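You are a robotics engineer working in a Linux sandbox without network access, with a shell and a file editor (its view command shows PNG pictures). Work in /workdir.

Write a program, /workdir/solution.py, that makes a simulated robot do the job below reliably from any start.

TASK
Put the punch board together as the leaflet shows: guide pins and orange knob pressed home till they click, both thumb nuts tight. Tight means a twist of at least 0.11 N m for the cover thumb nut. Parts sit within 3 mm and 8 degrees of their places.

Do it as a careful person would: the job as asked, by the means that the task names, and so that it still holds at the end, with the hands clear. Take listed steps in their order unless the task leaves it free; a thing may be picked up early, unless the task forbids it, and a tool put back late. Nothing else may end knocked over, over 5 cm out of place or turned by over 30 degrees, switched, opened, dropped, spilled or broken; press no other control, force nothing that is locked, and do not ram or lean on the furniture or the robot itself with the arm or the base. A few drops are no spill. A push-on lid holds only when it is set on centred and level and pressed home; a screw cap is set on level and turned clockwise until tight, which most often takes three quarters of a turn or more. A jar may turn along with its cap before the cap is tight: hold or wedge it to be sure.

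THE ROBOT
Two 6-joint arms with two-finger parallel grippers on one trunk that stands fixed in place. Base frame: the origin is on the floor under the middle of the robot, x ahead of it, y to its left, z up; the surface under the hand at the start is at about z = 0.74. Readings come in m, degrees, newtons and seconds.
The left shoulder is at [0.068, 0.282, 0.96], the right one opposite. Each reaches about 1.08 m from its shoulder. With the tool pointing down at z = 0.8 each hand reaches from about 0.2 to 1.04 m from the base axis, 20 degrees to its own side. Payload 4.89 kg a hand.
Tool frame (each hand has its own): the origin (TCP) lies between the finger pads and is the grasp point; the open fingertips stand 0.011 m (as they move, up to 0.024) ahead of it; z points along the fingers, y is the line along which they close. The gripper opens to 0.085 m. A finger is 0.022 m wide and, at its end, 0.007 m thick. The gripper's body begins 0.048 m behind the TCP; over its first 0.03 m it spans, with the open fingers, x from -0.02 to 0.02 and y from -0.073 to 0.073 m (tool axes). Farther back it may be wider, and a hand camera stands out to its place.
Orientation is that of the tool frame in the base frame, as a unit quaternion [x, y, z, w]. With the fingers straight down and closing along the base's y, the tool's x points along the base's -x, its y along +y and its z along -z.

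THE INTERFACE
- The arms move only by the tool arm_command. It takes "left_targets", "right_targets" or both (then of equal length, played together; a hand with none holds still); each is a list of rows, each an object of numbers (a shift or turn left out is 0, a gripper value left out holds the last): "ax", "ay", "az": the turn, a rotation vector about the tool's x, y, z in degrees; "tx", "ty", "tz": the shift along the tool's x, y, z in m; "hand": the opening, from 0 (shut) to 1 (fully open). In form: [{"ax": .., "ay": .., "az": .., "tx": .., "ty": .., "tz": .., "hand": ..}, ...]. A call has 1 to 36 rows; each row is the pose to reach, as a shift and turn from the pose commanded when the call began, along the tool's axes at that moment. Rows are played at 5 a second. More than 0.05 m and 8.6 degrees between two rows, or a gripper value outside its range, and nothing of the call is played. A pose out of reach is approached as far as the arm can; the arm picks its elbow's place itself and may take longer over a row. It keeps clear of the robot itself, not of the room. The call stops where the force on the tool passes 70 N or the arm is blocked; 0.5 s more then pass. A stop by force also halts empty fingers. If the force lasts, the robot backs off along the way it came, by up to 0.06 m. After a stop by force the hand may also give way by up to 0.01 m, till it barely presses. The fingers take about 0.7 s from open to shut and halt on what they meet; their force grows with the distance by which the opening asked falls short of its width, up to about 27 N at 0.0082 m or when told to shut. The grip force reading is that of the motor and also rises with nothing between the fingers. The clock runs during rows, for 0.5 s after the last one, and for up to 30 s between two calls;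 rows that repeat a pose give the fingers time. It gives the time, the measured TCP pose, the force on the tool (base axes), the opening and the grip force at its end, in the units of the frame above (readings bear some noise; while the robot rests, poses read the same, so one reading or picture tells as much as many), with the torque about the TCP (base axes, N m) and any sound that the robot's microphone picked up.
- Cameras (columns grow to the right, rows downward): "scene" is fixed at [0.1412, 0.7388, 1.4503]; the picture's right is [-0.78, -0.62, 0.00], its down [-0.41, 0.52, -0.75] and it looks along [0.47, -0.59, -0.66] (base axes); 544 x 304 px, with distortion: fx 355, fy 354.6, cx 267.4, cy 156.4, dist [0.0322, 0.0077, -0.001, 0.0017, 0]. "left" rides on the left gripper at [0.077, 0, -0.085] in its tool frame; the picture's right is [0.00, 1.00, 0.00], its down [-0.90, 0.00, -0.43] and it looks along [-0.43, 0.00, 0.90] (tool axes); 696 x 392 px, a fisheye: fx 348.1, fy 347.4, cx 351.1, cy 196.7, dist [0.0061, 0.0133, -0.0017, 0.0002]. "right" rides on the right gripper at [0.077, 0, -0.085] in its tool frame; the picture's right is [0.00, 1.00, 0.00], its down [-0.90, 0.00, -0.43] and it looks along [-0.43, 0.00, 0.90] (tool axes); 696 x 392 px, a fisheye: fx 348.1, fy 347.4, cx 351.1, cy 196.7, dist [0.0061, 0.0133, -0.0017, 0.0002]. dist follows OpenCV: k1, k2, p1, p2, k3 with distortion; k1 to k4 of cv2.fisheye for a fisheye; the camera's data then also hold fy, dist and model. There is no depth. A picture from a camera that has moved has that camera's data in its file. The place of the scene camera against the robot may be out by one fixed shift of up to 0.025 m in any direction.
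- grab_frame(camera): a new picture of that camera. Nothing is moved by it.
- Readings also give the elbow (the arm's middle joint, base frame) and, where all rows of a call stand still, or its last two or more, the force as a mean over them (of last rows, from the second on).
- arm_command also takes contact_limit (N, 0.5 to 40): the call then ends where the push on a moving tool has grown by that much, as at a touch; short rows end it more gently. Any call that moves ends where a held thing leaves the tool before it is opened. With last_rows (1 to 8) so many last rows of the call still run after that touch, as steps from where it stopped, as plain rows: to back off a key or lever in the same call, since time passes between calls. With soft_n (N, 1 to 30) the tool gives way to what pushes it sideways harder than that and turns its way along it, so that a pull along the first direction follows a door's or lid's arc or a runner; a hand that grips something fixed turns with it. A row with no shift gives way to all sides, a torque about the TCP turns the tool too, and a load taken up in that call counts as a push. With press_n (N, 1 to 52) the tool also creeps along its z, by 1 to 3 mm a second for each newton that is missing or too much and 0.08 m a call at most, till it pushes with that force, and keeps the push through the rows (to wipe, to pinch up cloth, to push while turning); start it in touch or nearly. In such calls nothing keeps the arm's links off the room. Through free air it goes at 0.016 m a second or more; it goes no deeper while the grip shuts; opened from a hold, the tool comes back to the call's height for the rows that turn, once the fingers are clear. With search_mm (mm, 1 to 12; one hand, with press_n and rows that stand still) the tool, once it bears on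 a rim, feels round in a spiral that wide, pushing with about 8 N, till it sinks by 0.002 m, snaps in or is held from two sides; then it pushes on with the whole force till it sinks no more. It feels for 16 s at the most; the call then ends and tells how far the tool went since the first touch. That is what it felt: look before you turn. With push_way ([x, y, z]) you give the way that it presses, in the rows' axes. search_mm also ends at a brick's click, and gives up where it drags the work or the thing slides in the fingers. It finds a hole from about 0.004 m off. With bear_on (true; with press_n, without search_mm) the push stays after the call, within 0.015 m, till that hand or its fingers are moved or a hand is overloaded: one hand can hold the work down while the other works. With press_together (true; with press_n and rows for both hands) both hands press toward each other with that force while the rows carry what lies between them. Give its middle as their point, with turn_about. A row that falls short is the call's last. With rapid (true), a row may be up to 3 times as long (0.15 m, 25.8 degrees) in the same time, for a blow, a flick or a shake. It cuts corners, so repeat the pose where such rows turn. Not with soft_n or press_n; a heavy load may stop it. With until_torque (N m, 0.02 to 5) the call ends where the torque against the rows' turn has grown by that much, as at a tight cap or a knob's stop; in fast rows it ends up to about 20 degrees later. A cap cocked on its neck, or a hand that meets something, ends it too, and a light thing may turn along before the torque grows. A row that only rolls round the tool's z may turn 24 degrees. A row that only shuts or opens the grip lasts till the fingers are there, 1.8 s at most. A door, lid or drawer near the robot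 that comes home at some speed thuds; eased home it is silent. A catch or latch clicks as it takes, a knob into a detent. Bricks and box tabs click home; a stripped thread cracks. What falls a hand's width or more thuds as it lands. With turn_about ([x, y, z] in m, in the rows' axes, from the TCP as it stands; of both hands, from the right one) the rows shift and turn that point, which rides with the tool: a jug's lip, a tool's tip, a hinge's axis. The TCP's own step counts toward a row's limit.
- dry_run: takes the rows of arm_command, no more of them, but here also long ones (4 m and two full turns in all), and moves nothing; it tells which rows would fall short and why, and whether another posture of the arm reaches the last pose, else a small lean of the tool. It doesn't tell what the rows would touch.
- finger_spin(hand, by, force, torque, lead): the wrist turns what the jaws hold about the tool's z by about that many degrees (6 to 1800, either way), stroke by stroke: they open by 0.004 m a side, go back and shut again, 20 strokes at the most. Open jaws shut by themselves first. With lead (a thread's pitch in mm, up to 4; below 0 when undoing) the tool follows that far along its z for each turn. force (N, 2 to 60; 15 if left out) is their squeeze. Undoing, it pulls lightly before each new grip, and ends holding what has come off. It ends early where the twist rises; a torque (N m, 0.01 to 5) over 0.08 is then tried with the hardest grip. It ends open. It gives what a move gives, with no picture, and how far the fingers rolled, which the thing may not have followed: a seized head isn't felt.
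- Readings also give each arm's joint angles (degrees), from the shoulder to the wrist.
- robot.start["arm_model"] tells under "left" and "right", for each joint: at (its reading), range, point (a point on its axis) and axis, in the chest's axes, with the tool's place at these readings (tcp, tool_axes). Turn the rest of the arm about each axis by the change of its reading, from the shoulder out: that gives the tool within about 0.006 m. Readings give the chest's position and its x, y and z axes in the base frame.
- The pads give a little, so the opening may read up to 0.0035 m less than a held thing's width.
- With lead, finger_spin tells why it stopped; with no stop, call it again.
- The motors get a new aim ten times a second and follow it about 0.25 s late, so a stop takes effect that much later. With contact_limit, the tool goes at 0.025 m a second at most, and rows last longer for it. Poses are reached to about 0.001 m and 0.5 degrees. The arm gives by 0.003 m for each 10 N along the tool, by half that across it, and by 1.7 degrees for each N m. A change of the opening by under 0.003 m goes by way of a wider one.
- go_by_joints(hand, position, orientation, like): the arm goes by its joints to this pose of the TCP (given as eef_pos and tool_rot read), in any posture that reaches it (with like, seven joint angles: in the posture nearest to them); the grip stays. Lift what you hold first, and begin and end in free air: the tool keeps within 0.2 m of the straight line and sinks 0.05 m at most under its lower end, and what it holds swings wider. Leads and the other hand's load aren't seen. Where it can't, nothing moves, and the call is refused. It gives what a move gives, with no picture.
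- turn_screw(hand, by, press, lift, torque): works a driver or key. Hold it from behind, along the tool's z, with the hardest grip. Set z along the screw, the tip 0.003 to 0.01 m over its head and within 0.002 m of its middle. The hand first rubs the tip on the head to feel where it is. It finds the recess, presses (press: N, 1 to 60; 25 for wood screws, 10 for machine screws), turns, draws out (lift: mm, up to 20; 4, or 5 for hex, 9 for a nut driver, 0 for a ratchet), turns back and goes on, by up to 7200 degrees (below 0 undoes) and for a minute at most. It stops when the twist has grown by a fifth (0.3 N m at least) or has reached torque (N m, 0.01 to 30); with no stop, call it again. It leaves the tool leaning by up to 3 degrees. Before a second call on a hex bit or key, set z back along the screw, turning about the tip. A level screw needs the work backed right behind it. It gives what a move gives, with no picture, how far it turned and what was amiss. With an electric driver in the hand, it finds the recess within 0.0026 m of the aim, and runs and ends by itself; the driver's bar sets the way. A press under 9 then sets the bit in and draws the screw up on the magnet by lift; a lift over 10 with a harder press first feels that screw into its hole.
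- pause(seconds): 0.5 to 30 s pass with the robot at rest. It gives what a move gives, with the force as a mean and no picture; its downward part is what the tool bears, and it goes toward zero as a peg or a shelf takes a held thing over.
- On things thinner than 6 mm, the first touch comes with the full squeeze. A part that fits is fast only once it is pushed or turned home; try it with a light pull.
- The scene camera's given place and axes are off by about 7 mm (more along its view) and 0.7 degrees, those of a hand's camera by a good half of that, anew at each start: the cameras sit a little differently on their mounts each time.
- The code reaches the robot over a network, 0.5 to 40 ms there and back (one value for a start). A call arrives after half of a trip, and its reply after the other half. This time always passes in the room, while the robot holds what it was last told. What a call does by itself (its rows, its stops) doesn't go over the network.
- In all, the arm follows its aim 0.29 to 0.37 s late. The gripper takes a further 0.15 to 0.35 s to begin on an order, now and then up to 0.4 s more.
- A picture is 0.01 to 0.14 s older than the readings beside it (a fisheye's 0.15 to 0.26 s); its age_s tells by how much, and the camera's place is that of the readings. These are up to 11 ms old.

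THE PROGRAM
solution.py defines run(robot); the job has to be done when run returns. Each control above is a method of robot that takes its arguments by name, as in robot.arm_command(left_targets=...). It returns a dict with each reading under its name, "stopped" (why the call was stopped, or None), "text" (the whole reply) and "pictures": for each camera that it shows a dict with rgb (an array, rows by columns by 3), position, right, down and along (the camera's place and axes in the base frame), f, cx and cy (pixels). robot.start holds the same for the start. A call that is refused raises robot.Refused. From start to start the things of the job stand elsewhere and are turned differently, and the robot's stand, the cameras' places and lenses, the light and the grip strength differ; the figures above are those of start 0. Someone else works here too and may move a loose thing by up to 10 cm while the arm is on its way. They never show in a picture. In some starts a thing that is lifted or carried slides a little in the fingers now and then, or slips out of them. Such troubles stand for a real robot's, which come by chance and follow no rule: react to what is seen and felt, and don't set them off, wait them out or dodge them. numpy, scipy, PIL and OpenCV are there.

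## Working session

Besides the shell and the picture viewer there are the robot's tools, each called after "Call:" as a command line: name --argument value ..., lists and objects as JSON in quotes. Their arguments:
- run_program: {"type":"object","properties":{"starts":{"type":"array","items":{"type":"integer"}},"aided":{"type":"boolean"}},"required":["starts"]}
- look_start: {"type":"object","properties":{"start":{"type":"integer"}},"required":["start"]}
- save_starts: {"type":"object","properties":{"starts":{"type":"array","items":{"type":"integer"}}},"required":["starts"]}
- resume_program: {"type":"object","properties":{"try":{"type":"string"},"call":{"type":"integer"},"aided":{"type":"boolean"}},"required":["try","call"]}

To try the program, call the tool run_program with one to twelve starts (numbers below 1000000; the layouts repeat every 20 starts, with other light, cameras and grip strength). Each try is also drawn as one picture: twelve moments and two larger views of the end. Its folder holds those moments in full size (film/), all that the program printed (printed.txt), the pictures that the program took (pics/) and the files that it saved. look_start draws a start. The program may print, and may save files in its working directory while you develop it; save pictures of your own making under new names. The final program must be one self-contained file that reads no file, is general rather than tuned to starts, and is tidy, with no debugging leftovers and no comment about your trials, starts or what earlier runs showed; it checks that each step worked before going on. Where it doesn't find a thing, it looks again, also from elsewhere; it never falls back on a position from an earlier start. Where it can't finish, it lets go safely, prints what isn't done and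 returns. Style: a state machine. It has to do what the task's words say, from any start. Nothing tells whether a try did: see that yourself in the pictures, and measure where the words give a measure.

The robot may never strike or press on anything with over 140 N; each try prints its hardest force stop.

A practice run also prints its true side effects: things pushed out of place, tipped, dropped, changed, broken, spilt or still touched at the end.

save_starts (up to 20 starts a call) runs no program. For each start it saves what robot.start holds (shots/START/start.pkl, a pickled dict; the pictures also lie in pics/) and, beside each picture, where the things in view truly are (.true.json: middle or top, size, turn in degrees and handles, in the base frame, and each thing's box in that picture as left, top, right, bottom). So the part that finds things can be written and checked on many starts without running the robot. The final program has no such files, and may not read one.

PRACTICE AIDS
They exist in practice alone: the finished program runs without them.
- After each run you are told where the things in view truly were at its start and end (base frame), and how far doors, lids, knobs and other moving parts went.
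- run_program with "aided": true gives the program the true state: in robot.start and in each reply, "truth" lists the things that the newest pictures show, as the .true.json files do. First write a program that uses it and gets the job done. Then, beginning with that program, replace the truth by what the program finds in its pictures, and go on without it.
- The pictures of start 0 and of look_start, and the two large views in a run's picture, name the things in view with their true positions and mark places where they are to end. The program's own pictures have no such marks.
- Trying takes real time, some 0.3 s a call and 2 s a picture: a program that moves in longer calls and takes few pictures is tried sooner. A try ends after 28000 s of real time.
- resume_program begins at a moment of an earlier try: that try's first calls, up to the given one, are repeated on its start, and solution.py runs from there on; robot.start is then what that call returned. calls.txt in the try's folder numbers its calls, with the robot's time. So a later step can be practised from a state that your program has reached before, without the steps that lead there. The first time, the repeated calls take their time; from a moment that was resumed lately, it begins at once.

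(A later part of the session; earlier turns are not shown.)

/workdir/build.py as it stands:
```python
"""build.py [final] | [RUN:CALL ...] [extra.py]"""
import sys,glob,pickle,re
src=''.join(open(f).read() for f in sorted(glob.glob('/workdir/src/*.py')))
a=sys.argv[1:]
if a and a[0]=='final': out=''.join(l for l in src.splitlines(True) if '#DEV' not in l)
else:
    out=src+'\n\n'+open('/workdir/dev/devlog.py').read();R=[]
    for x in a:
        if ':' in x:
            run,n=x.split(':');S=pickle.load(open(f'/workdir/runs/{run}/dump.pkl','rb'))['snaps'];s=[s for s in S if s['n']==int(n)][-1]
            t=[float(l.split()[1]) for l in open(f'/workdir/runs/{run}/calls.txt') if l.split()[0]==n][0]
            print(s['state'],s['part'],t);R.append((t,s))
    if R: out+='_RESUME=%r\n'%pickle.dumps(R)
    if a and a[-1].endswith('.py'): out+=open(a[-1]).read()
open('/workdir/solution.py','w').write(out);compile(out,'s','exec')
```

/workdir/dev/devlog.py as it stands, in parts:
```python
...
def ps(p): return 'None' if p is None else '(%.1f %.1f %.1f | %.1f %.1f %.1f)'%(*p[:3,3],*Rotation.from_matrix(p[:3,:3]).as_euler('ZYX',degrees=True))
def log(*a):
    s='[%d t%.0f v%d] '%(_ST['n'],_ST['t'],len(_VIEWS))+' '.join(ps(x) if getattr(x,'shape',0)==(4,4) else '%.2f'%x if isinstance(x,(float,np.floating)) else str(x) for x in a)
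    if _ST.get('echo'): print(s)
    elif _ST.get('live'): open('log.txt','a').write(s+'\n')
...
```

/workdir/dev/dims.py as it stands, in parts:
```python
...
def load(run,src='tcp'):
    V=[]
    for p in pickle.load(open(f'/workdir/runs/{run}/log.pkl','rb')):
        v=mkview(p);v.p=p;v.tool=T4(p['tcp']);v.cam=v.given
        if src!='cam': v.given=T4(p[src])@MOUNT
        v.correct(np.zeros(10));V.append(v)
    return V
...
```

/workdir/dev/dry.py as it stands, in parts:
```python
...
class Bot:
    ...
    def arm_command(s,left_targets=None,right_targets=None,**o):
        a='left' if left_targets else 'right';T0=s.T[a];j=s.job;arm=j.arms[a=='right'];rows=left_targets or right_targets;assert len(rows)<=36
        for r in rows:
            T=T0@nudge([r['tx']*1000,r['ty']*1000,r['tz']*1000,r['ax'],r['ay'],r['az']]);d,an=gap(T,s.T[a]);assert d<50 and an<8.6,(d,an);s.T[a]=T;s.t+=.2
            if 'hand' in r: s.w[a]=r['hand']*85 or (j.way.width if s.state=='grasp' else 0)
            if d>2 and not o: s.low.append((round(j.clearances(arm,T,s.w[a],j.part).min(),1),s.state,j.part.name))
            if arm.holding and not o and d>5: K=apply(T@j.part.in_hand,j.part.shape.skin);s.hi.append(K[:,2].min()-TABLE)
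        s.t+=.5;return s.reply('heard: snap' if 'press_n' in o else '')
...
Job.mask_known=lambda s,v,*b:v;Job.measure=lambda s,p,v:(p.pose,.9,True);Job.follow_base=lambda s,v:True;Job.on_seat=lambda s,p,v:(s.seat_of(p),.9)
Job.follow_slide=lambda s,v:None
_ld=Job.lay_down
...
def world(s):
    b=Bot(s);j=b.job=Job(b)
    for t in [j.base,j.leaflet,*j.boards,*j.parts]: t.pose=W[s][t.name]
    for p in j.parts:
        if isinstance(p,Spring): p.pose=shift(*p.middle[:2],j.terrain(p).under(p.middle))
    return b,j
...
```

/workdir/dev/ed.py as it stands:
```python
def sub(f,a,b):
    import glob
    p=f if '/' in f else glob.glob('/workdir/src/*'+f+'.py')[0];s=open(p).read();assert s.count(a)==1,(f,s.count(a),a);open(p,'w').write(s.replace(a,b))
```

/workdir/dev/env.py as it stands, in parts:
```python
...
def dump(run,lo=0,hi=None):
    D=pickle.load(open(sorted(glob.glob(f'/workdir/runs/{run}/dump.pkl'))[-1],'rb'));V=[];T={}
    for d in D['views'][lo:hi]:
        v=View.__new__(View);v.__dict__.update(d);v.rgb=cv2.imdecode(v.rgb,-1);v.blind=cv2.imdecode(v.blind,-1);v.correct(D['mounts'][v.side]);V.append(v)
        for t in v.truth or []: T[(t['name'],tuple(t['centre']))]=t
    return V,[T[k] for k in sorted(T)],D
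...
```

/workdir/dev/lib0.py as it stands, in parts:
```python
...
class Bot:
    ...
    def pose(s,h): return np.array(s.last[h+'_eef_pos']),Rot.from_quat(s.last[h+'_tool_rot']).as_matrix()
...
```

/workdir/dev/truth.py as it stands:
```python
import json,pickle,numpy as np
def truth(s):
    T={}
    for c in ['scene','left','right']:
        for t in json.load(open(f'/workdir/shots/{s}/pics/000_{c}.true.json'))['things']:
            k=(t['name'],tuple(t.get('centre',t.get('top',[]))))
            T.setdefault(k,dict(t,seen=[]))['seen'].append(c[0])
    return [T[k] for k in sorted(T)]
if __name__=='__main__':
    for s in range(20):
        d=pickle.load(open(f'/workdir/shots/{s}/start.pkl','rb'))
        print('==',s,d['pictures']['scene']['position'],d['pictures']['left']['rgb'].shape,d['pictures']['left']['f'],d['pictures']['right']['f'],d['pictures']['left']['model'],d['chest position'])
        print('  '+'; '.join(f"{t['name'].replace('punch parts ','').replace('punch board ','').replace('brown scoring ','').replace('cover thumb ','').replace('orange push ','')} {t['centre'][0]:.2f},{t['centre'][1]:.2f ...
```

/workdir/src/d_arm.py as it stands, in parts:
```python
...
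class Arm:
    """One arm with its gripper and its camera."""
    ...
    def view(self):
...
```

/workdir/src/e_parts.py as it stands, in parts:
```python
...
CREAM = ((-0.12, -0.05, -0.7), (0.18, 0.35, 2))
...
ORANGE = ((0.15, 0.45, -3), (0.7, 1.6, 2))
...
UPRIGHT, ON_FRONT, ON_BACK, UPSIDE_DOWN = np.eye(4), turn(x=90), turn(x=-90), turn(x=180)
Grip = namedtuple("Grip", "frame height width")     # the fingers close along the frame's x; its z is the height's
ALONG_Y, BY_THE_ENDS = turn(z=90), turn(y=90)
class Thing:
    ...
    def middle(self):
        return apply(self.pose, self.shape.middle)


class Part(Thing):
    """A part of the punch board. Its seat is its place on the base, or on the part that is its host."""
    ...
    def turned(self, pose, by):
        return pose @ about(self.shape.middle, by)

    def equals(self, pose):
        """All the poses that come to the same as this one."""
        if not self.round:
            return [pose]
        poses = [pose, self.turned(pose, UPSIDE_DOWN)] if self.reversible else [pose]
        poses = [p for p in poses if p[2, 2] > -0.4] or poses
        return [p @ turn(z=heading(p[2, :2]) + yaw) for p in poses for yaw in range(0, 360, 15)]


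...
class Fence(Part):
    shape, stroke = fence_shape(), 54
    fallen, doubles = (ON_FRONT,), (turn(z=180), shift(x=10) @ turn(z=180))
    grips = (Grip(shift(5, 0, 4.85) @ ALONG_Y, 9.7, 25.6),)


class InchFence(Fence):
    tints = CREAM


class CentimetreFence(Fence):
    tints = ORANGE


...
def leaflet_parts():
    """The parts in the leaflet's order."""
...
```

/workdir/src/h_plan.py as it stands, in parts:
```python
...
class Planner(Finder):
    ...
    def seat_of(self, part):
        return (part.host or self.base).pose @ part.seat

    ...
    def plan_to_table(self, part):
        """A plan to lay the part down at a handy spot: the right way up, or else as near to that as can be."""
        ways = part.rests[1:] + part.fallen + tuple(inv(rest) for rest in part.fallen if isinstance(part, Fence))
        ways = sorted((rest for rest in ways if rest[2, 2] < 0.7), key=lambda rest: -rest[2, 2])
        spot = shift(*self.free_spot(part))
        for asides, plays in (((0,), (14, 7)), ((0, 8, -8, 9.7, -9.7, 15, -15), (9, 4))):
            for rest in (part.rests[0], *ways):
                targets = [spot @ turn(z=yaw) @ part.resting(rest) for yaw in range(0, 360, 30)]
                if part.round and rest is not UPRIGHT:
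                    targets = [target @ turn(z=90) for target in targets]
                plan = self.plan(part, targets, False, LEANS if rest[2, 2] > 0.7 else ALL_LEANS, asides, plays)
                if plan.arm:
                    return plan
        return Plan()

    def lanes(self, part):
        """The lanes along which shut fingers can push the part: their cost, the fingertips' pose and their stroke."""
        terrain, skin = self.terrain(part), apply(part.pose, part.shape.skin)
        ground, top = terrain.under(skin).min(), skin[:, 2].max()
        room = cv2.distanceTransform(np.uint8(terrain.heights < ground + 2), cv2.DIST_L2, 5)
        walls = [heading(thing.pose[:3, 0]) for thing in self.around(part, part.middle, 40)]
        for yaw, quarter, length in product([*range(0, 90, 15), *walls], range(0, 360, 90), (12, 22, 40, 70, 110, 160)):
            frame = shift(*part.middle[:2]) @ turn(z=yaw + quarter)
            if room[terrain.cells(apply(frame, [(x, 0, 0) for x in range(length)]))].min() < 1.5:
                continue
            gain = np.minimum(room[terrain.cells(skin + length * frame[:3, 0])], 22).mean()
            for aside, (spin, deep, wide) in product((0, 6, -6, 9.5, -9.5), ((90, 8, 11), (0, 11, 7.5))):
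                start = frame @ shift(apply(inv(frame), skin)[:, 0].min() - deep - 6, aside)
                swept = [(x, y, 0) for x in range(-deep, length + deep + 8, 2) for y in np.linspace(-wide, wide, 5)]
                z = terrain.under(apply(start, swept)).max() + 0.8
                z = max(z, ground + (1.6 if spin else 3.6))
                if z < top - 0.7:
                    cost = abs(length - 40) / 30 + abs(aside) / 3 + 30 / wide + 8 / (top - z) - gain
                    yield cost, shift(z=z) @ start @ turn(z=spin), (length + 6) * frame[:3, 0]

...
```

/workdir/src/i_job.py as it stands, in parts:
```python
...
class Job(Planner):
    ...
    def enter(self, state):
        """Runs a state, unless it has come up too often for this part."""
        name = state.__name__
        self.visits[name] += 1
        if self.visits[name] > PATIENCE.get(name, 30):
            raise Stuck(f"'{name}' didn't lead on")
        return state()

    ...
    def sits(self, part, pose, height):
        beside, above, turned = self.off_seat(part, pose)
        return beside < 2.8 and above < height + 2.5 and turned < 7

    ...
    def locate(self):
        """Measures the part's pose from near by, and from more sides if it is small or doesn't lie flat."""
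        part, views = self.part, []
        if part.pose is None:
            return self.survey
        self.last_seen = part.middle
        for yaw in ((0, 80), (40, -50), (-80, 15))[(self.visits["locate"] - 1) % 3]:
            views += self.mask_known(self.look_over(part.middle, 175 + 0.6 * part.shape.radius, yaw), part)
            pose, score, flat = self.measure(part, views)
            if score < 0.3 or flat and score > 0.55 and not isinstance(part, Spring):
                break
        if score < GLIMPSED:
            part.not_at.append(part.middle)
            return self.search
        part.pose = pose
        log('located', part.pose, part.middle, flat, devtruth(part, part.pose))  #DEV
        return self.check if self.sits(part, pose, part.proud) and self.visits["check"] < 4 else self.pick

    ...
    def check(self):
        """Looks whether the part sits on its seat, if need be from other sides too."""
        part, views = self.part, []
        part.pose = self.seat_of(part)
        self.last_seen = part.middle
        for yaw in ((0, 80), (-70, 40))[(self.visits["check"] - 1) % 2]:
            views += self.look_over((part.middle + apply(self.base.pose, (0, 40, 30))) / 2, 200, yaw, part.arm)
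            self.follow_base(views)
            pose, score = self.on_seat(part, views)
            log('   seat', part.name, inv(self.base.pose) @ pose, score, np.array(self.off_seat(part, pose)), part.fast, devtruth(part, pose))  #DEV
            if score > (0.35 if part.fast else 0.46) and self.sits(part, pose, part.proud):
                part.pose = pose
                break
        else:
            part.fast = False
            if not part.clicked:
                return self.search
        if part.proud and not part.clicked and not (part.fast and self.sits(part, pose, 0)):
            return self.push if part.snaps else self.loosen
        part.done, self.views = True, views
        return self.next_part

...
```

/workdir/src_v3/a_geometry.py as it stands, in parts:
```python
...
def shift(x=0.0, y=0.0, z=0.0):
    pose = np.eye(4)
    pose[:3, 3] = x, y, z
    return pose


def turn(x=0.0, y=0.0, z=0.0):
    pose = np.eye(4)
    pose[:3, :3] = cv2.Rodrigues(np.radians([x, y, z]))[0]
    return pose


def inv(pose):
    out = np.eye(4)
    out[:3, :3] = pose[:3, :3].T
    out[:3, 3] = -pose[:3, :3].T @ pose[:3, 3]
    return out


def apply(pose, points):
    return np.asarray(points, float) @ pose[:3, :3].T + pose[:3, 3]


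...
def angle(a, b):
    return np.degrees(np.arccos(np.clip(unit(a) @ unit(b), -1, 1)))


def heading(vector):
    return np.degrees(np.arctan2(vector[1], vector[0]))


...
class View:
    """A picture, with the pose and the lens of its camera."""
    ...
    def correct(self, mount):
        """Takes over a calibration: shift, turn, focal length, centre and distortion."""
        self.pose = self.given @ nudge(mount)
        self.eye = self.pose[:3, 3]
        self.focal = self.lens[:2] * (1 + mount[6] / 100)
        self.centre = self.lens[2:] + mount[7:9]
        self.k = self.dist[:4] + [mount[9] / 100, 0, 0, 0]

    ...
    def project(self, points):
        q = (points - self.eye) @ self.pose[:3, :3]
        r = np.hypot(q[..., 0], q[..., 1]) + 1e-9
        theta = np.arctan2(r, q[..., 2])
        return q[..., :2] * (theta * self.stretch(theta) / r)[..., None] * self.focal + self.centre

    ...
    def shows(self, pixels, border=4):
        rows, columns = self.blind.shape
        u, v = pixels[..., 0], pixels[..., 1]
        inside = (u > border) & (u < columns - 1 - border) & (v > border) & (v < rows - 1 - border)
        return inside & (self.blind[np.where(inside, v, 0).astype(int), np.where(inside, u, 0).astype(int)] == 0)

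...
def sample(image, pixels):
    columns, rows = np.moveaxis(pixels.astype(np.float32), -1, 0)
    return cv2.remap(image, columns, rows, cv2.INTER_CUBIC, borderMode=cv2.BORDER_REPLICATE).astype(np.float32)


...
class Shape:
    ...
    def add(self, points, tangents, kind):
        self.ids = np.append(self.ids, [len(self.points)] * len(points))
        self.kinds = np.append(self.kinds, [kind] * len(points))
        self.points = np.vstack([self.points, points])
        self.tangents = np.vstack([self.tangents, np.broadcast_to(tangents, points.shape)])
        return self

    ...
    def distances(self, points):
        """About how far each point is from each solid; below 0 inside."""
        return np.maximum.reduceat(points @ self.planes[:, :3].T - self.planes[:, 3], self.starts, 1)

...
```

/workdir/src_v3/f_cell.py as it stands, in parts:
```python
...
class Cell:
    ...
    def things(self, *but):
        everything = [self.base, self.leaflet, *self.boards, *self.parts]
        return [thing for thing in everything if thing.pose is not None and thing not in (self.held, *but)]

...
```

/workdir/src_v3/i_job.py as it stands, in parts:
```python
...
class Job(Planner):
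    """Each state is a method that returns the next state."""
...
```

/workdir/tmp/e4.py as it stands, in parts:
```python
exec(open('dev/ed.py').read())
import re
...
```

View /workdir/tmp/a.png

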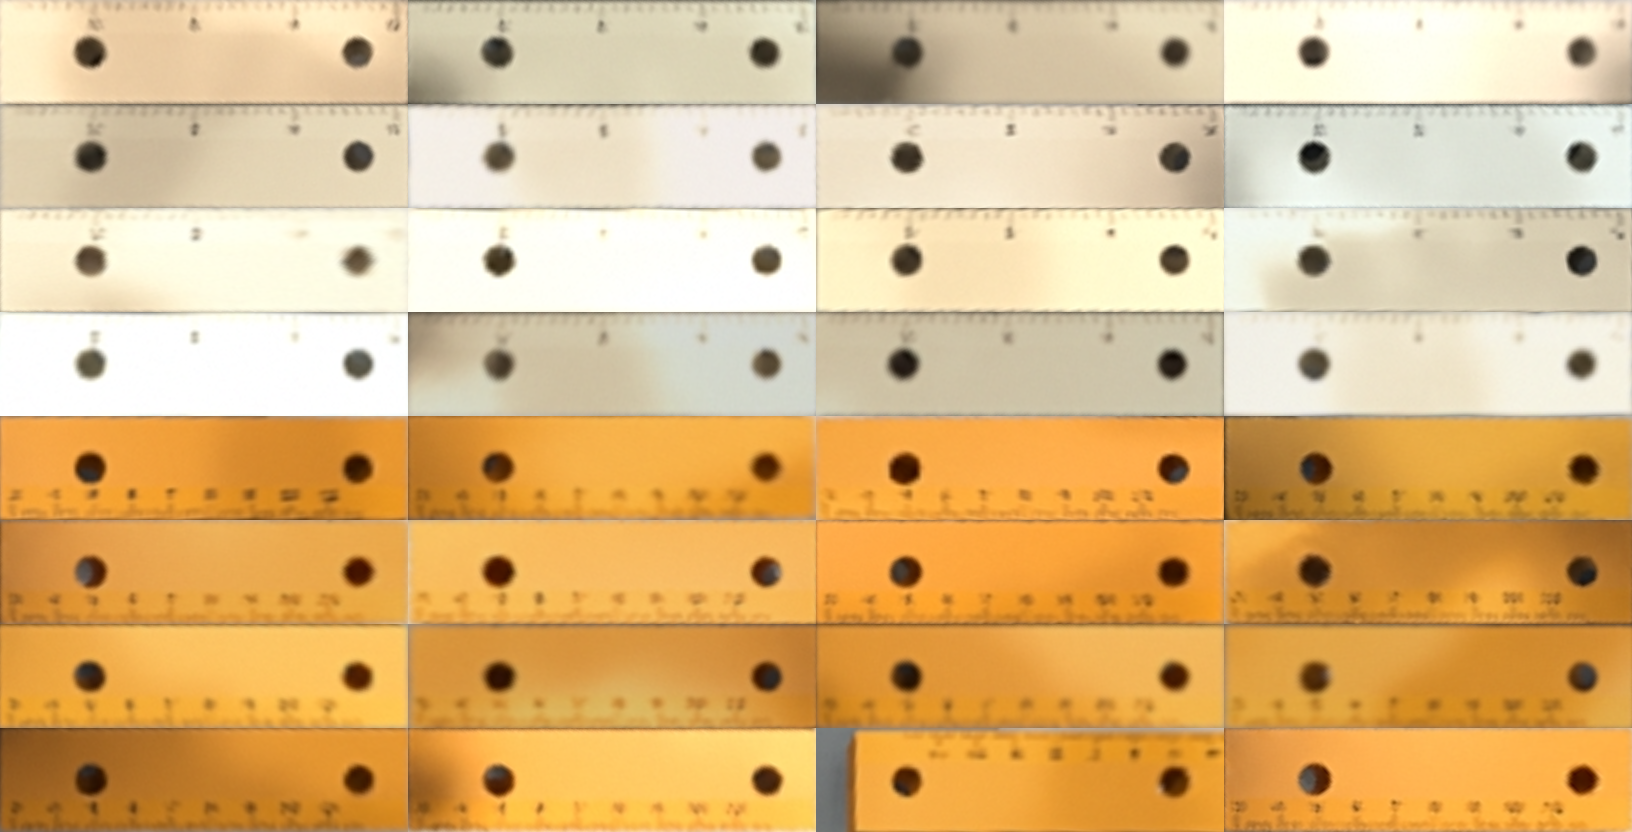

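```bash
cd /workdir && cat > tmp/ruler2.py <<'E'
exec(open('dev/env.py').read());cv2.setNumThreads(1)
C=pickle.load(open('tmp/fences.pkl','rb'))
N={6:[(x,6.4,9.7) for x in (-2.3,22.7)],7:[(x,-6.5,9.7) for x in (-18,-8.2,1.6,11.4,21.2)]}
def dark(v,P,pts):
    px=v.project(apply(P,np.array(pts)+np.array([[[x,0,0]] for x in (0,-4.7,4.7)])))
    g=np.log(sample(v.rgb,px).mean(-1)+8);return (g[1:].mean(0)-g[0]).mean()
for k in (6,7):
    A=np.array([[np.mean([dark(v,P,np.array(N[k])*(1,s,1)) for v in V]) for s in (1,-1)] for r,kk,P,V in C if kk==k])
    print((100*np.sort(A[:,0])).round(1),(100*np.sort(A[:,1])).round(1))
E
python3 tmp/ruler2.py
```

```text
[13.2 20.1 22.7 25.6 28.2 28.9 29.  29.2 29.3 30.9 31.  31.4 33.1 33.3 34.7 35.2 35.6 35.8 37.2 38.4] [-2.2 -2.1 -1.  -0.6 -0.3 -0.3 -0.2 -0.1 -0.1 -0.   0.   0.   0.1  0.1  0.2  0.2  0.3  0.4  0.4  0.5]
[-0.  21.9 22.5 22.6 24.4 24.9 25.  26.1 26.2 26.6 26.7 27.7 27.9 28.7 29.7 30.2 30.8 31.3 31.5 32.8] [-3.5 -0.8 -0.6 -0.4 -0.3 -0.3 -0.1 -0.1 -0.1 -0.1 -0.1 -0.1 -0.   0.   0.   0.   0.1  0.1  0.3  0.3]
```

```bash
cd /workdir && cat > tmp/e5.py <<'E'
exec(open('dev/ed.py').read())
sub('parts','''    def equals(self, pose):''','''    def faced(self, pose, views):
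        """Of the poses that have the same outline as this one, the one that the views show."""
        return pose

    def equals(self, pose):''')
sub('parts','''    fallen, doubles = (ON_FRONT,), (turn(z=180), shift(x=10) @ turn(z=180))
    grips = (Grip(shift(5, 0, 4.85) @ ALONG_Y, 9.7, 25.6),)
''','''    fallen = (ON_FRONT, ON_BACK, turn(y=90), turn(y=-90), UPSIDE_DOWN)
    doubles = (turn(z=180), shift(x=10) @ turn(z=180))
    grips = (Grip(shift(5, 0, 4.85) @ ALONG_Y, 9.7, 25.6),)
    numerals = ()

    def faced(self, pose, views):
        return max((pose, self.turned(pose, UPSIDE_DOWN)), key=lambda way: sum(self.ink(way, view) for view in views))

    def ink(self, pose, view):
        """Above 0 if the view shows the scale's numerals, below 0 if it should show them and doesn't."""
        pixels = view.project(apply(pose, np.add(self.numerals, [[(x, 0, 0)] for x in (0, -4.7, 4.7)])))
        if angle(view.eye - pose[:3, 3], pose[:3, 2]) > 70 or not view.shows(pixels).all():
            return 0.0
        light = np.log(sample(view.rgb, pixels).mean(-1) + 8)
        return np.clip(np.median(light[1:].mean(0) - light[0]), 0, 0.2) - 0.05
''')
sub('parts','    tints = CREAM\n','    tints, numerals = CREAM, [(x, 6.4, 9.7) for x in (-2.3, 22.7)]\n')
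sub('parts','    tints = ORANGE\n','    tints, numerals = ORANGE, [(x, -6.5, 9.7) for x in (-8.2, 1.6, 11.4, 21.2)]\n')
sub('plan','''        ways = part.rests[1:] + part.fallen + tuple(inv(rest) for rest in part.fallen if isinstance(part, Fence))
        ways = sorted((rest for rest in ways if rest[2, 2] < 0.7), key=lambda rest: -rest[2, 2])
''','''        ways = sorted((rest for rest in part.rests[1:] + part.fallen if rest[2, 2] < 0.7), key=lambda rest: -rest[2, 2])
''')
sub('plan','''        for yaw, quarter, length in product(''','''        if abs(part.pose[2, 1]) > 0.9 and not part.round:       # it stands on its edge, and is best tipped over
            frame = shift(*part.middle[:2], top - 5) @ turn(z=heading(-part.pose[:3, 2]))
            start = frame @ shift(apply(inv(frame), skin)[:, 0].min() - 14)
            yield -50, start @ turn(z=90), (top - ground + 6) * frame[:3, 0]
        for yaw, quarter, length in product(''')
sub('job','''        part.pose = pose
        log('located', part.pose''','''        part.pose = part.faced(pose, views)
        log('located', part.pose''')
sub('job','return self.check if self.sits(part, pose, part.proud) and','return self.check if self.sits(part, part.pose, part.proud) and')
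sub('job','''and self.sits(part, pose, part.proud):
                part.pose''','''and self.sits(part, part.faced(pose, views), part.proud):
                part.pose''')
E
python3 tmp/e5.py && cat > tmp/ruler3.py <<'E'
exec(open('dev/env.py').read());cv2.setNumThreads(1)
P=leaflet_parts();o={6:[],7:[]}
for d in sorted(glob.glob('runs/01[356]*/dump.pkl')):
    run=d.split('/')[1];D=pickle.load(open(d,'rb'));S=D['snaps']
    for a,b in zip(S,S[1:]):
        if a['state']=='check' and b['state']=='next_part' and a['part'] in (6,7):
            V=[]
            for x in D['views'][a['v']:b['v']]:
                v=View.__new__(View);v.__dict__.update(x);v.rgb=cv2.imdecode(v.rgb,-1);v.blind=cv2.imdecode(v.blind,-1);v.correct(D['mounts'][v.side]);V.append(v)
            o[a['part']].append(run[-2:]+':'+','.join('%d'%(100*P[a['part']].ink(b['things'][4+a['part']]['pose'],v)) for v in V))
print(o)
E
python3 tmp/ruler3.py
```

```text
{6: ['41:2,15', '51:15,15', '60:15,15', '62:15,15', '64:15,15', '70:0,15', '72:15,15', '76:15,15', '77:15,15', '78:15,15', '63:15,15', '65:1,15', '66:15,15', '68:0,15', '73:15,15', '74:15,15', '75:14,15', '79:15,15', '97:15,15'], 7: ['41:15,15', '51:15,15', '60:15,15', '62:15,15', '64:15,15', '70:15,15', '72:15,15', '76:15,13', '77:12,15', '78:15,15', '63:15,15', '65:15,15', '66:14,15', '68:12,15', '73:15,15', '74:15,15', '75:9,15', '79:-5,-4', '97:15,15']}
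```

```bash
cd /workdir && cat > dev/stress.py <<'E'
# practice only: the hand opens on the way, to exercise the recovery
_move=Arm.move;_DROPS=Counter();_state=devstate
def devstate(j,state):
    _ST['job']=j;_state(j,state)
def _moved(self,*goals,**k):
    j=_ST['job'];R=_ST.setdefault('rng',np.random.default_rng(int(j.robot.start['pictures']['left']['rgb'].sum())))
    if k.get('step')==16 and self.holding and _ST['state']=='carry' and len(goals)>6 and not _DROPS[j.part.name]:
        _DROPS[j.part.name]=1
        if R.random()<0.55:
            n=max(1,int(R.uniform(.25,1)*len(goals))-3);_move(self,*goals[:n],step=16,rest=0);self.holding=False
            log('INJECT',n,len(goals));_move(self,*goals[n:n+4],step=16,rest=2,width=min(85,self.width+14));raise Dropped
    return _move(self,*goals,**k)
Arm.move=_moved
E
python3 build.py dev/stress.py && timeout 500 python3 dev/dry.py 0 1 2>&1 | tail -15 | cut -c1-200
```

```text
    ...<5 lines>...
                    overwrite_input=overwrite_input,
                    method=method)
    r = func(a, **kwargs)
    result = _quantile(arr,
                       quantiles=q,
    ...<2 lines>...
                       out=out,
                       weights=wgt)
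    slices_having_nans = np.isnan(arr[-1, ...])
                                  ~~~^^^^^^^^^
IndexError: index -1 is out of bounds for axis 0 with size 0
```

```bash
cd /workdir && python3 - <<'E'
exec(open('dev/ed.py').read())
sub('dev/dry.py',"s.w[a]=r['hand']*85 or (j.way.width if s.state=='grasp' else 0)","s.w[a]=max(r['hand']*85,j.way.width if s.state=='grasp' else 0)")
sub('dev/dry.py',"Job.follow_slide=lambda s,v:None","Job.follow_slide=lambda s,v:True;Fence.faced=Part.faced")
E
timeout 500 python3 dev/dry.py 0 1 17 2>&1 | tail -5 | cut -c1-250
```

```text
1 cpu 32 t 631 blo:r39/38(6) spr:l4/4(2) pun:l22/15(2) fen:r1/0(1) fen:l11/9(2) cov:r1/0(1) nut:r2/0(1) nut:r2/0(1) kno:r1/0(1) (np.float64(-2.3), 'carry', 'stylus') h [16. 17. 31. 76.]
17 cpu 60 t 708 blo:l9/0(1) pun:r28/9(2) fen:l22/22(3) fen:l4/4(2) cov:r13/15(1)> cov:r4/4(1) nut:r2/0(1) nut:r7/4(1)> kno:r4/4(1) sty:r30/30(3) (np.float64(-16.8), 'lay_down', 'right thumb nut') h [17. 17. 29. 76.]
```

```bash
cd /workdir && cat > tmp/d17.py <<'E'
import sys;sys.argv=['x'];__name__='m'
exec(open('dev/dry.py').read())
b,j=world(17)
for p in j.parts[9:11]:
    print(p.name,ps(p.pose),[(t.name,round(t.shape.distances(apply(inv(t.pose),[p.middle])).min())) for t in j.things(p) if t.shape.distances(apply(inv(t.pose),[p.middle])).min()<120])
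for p in j.parts[:10]: p.pose=j.seat_of(p);p.done=True
j.part=j.parts[10];st=j.locate
_c=Job.clearances
for i in range(4):
    b.state=st.__name__;st=j.enter(st);print(b.state,[x[0] for x in b.low if x[1]==b.state][:60]) if i>2 else 0
print(ps(j.way.source@j.way.hold),ps(j.way.target@j.way.hold))
E
python3 tmp/d17.py | sed 's/np.float64//g' | cut -c1-700
```

```text
left thumb nut (890.9 -461.6 745.8 | -3.9 -2.0 0.5) [('board with the stylus', 7), ('right thumb nut', 78), ('stylus', 47)]
right thumb nut (953.3 -396.8 746.1 | 11.3 -0.7 -3.2) [('board with the stylus', 7), ('head cover', 105), ('left thumb nut', 79), ('stylus', 32)]
lay_down [(9.4), (9.4), (11.1), (19.0), (16.6), (11.0), (11.0), (11.0), (11.0), (11.0), (11.0), (11.0), (11.0), (11.0), (11.0), (11.0), (11.0), (11.0), (11.0), (10.9), (10.3), (11.0), (10.9), (10.8), (11.0), (11.0), (11.0), (11.0), (10.8), (10.8), (10.8), (10.5), (10.4), (10.6), (10.8), (10.9), (10.8), (11.2), (10.9), (11.1), (11.2), (11.0), (16.0), (-16.8), (-12.8), (-8.8), (-4.8), (1.6), (17.4), (25.3), (36.0), (36.5), (38.5)]
(952.8 -394.3 773.5 | 83.5 6.8 178.4) (717.1 41.2 767.5 | -150.0 4.0 180.0)
```

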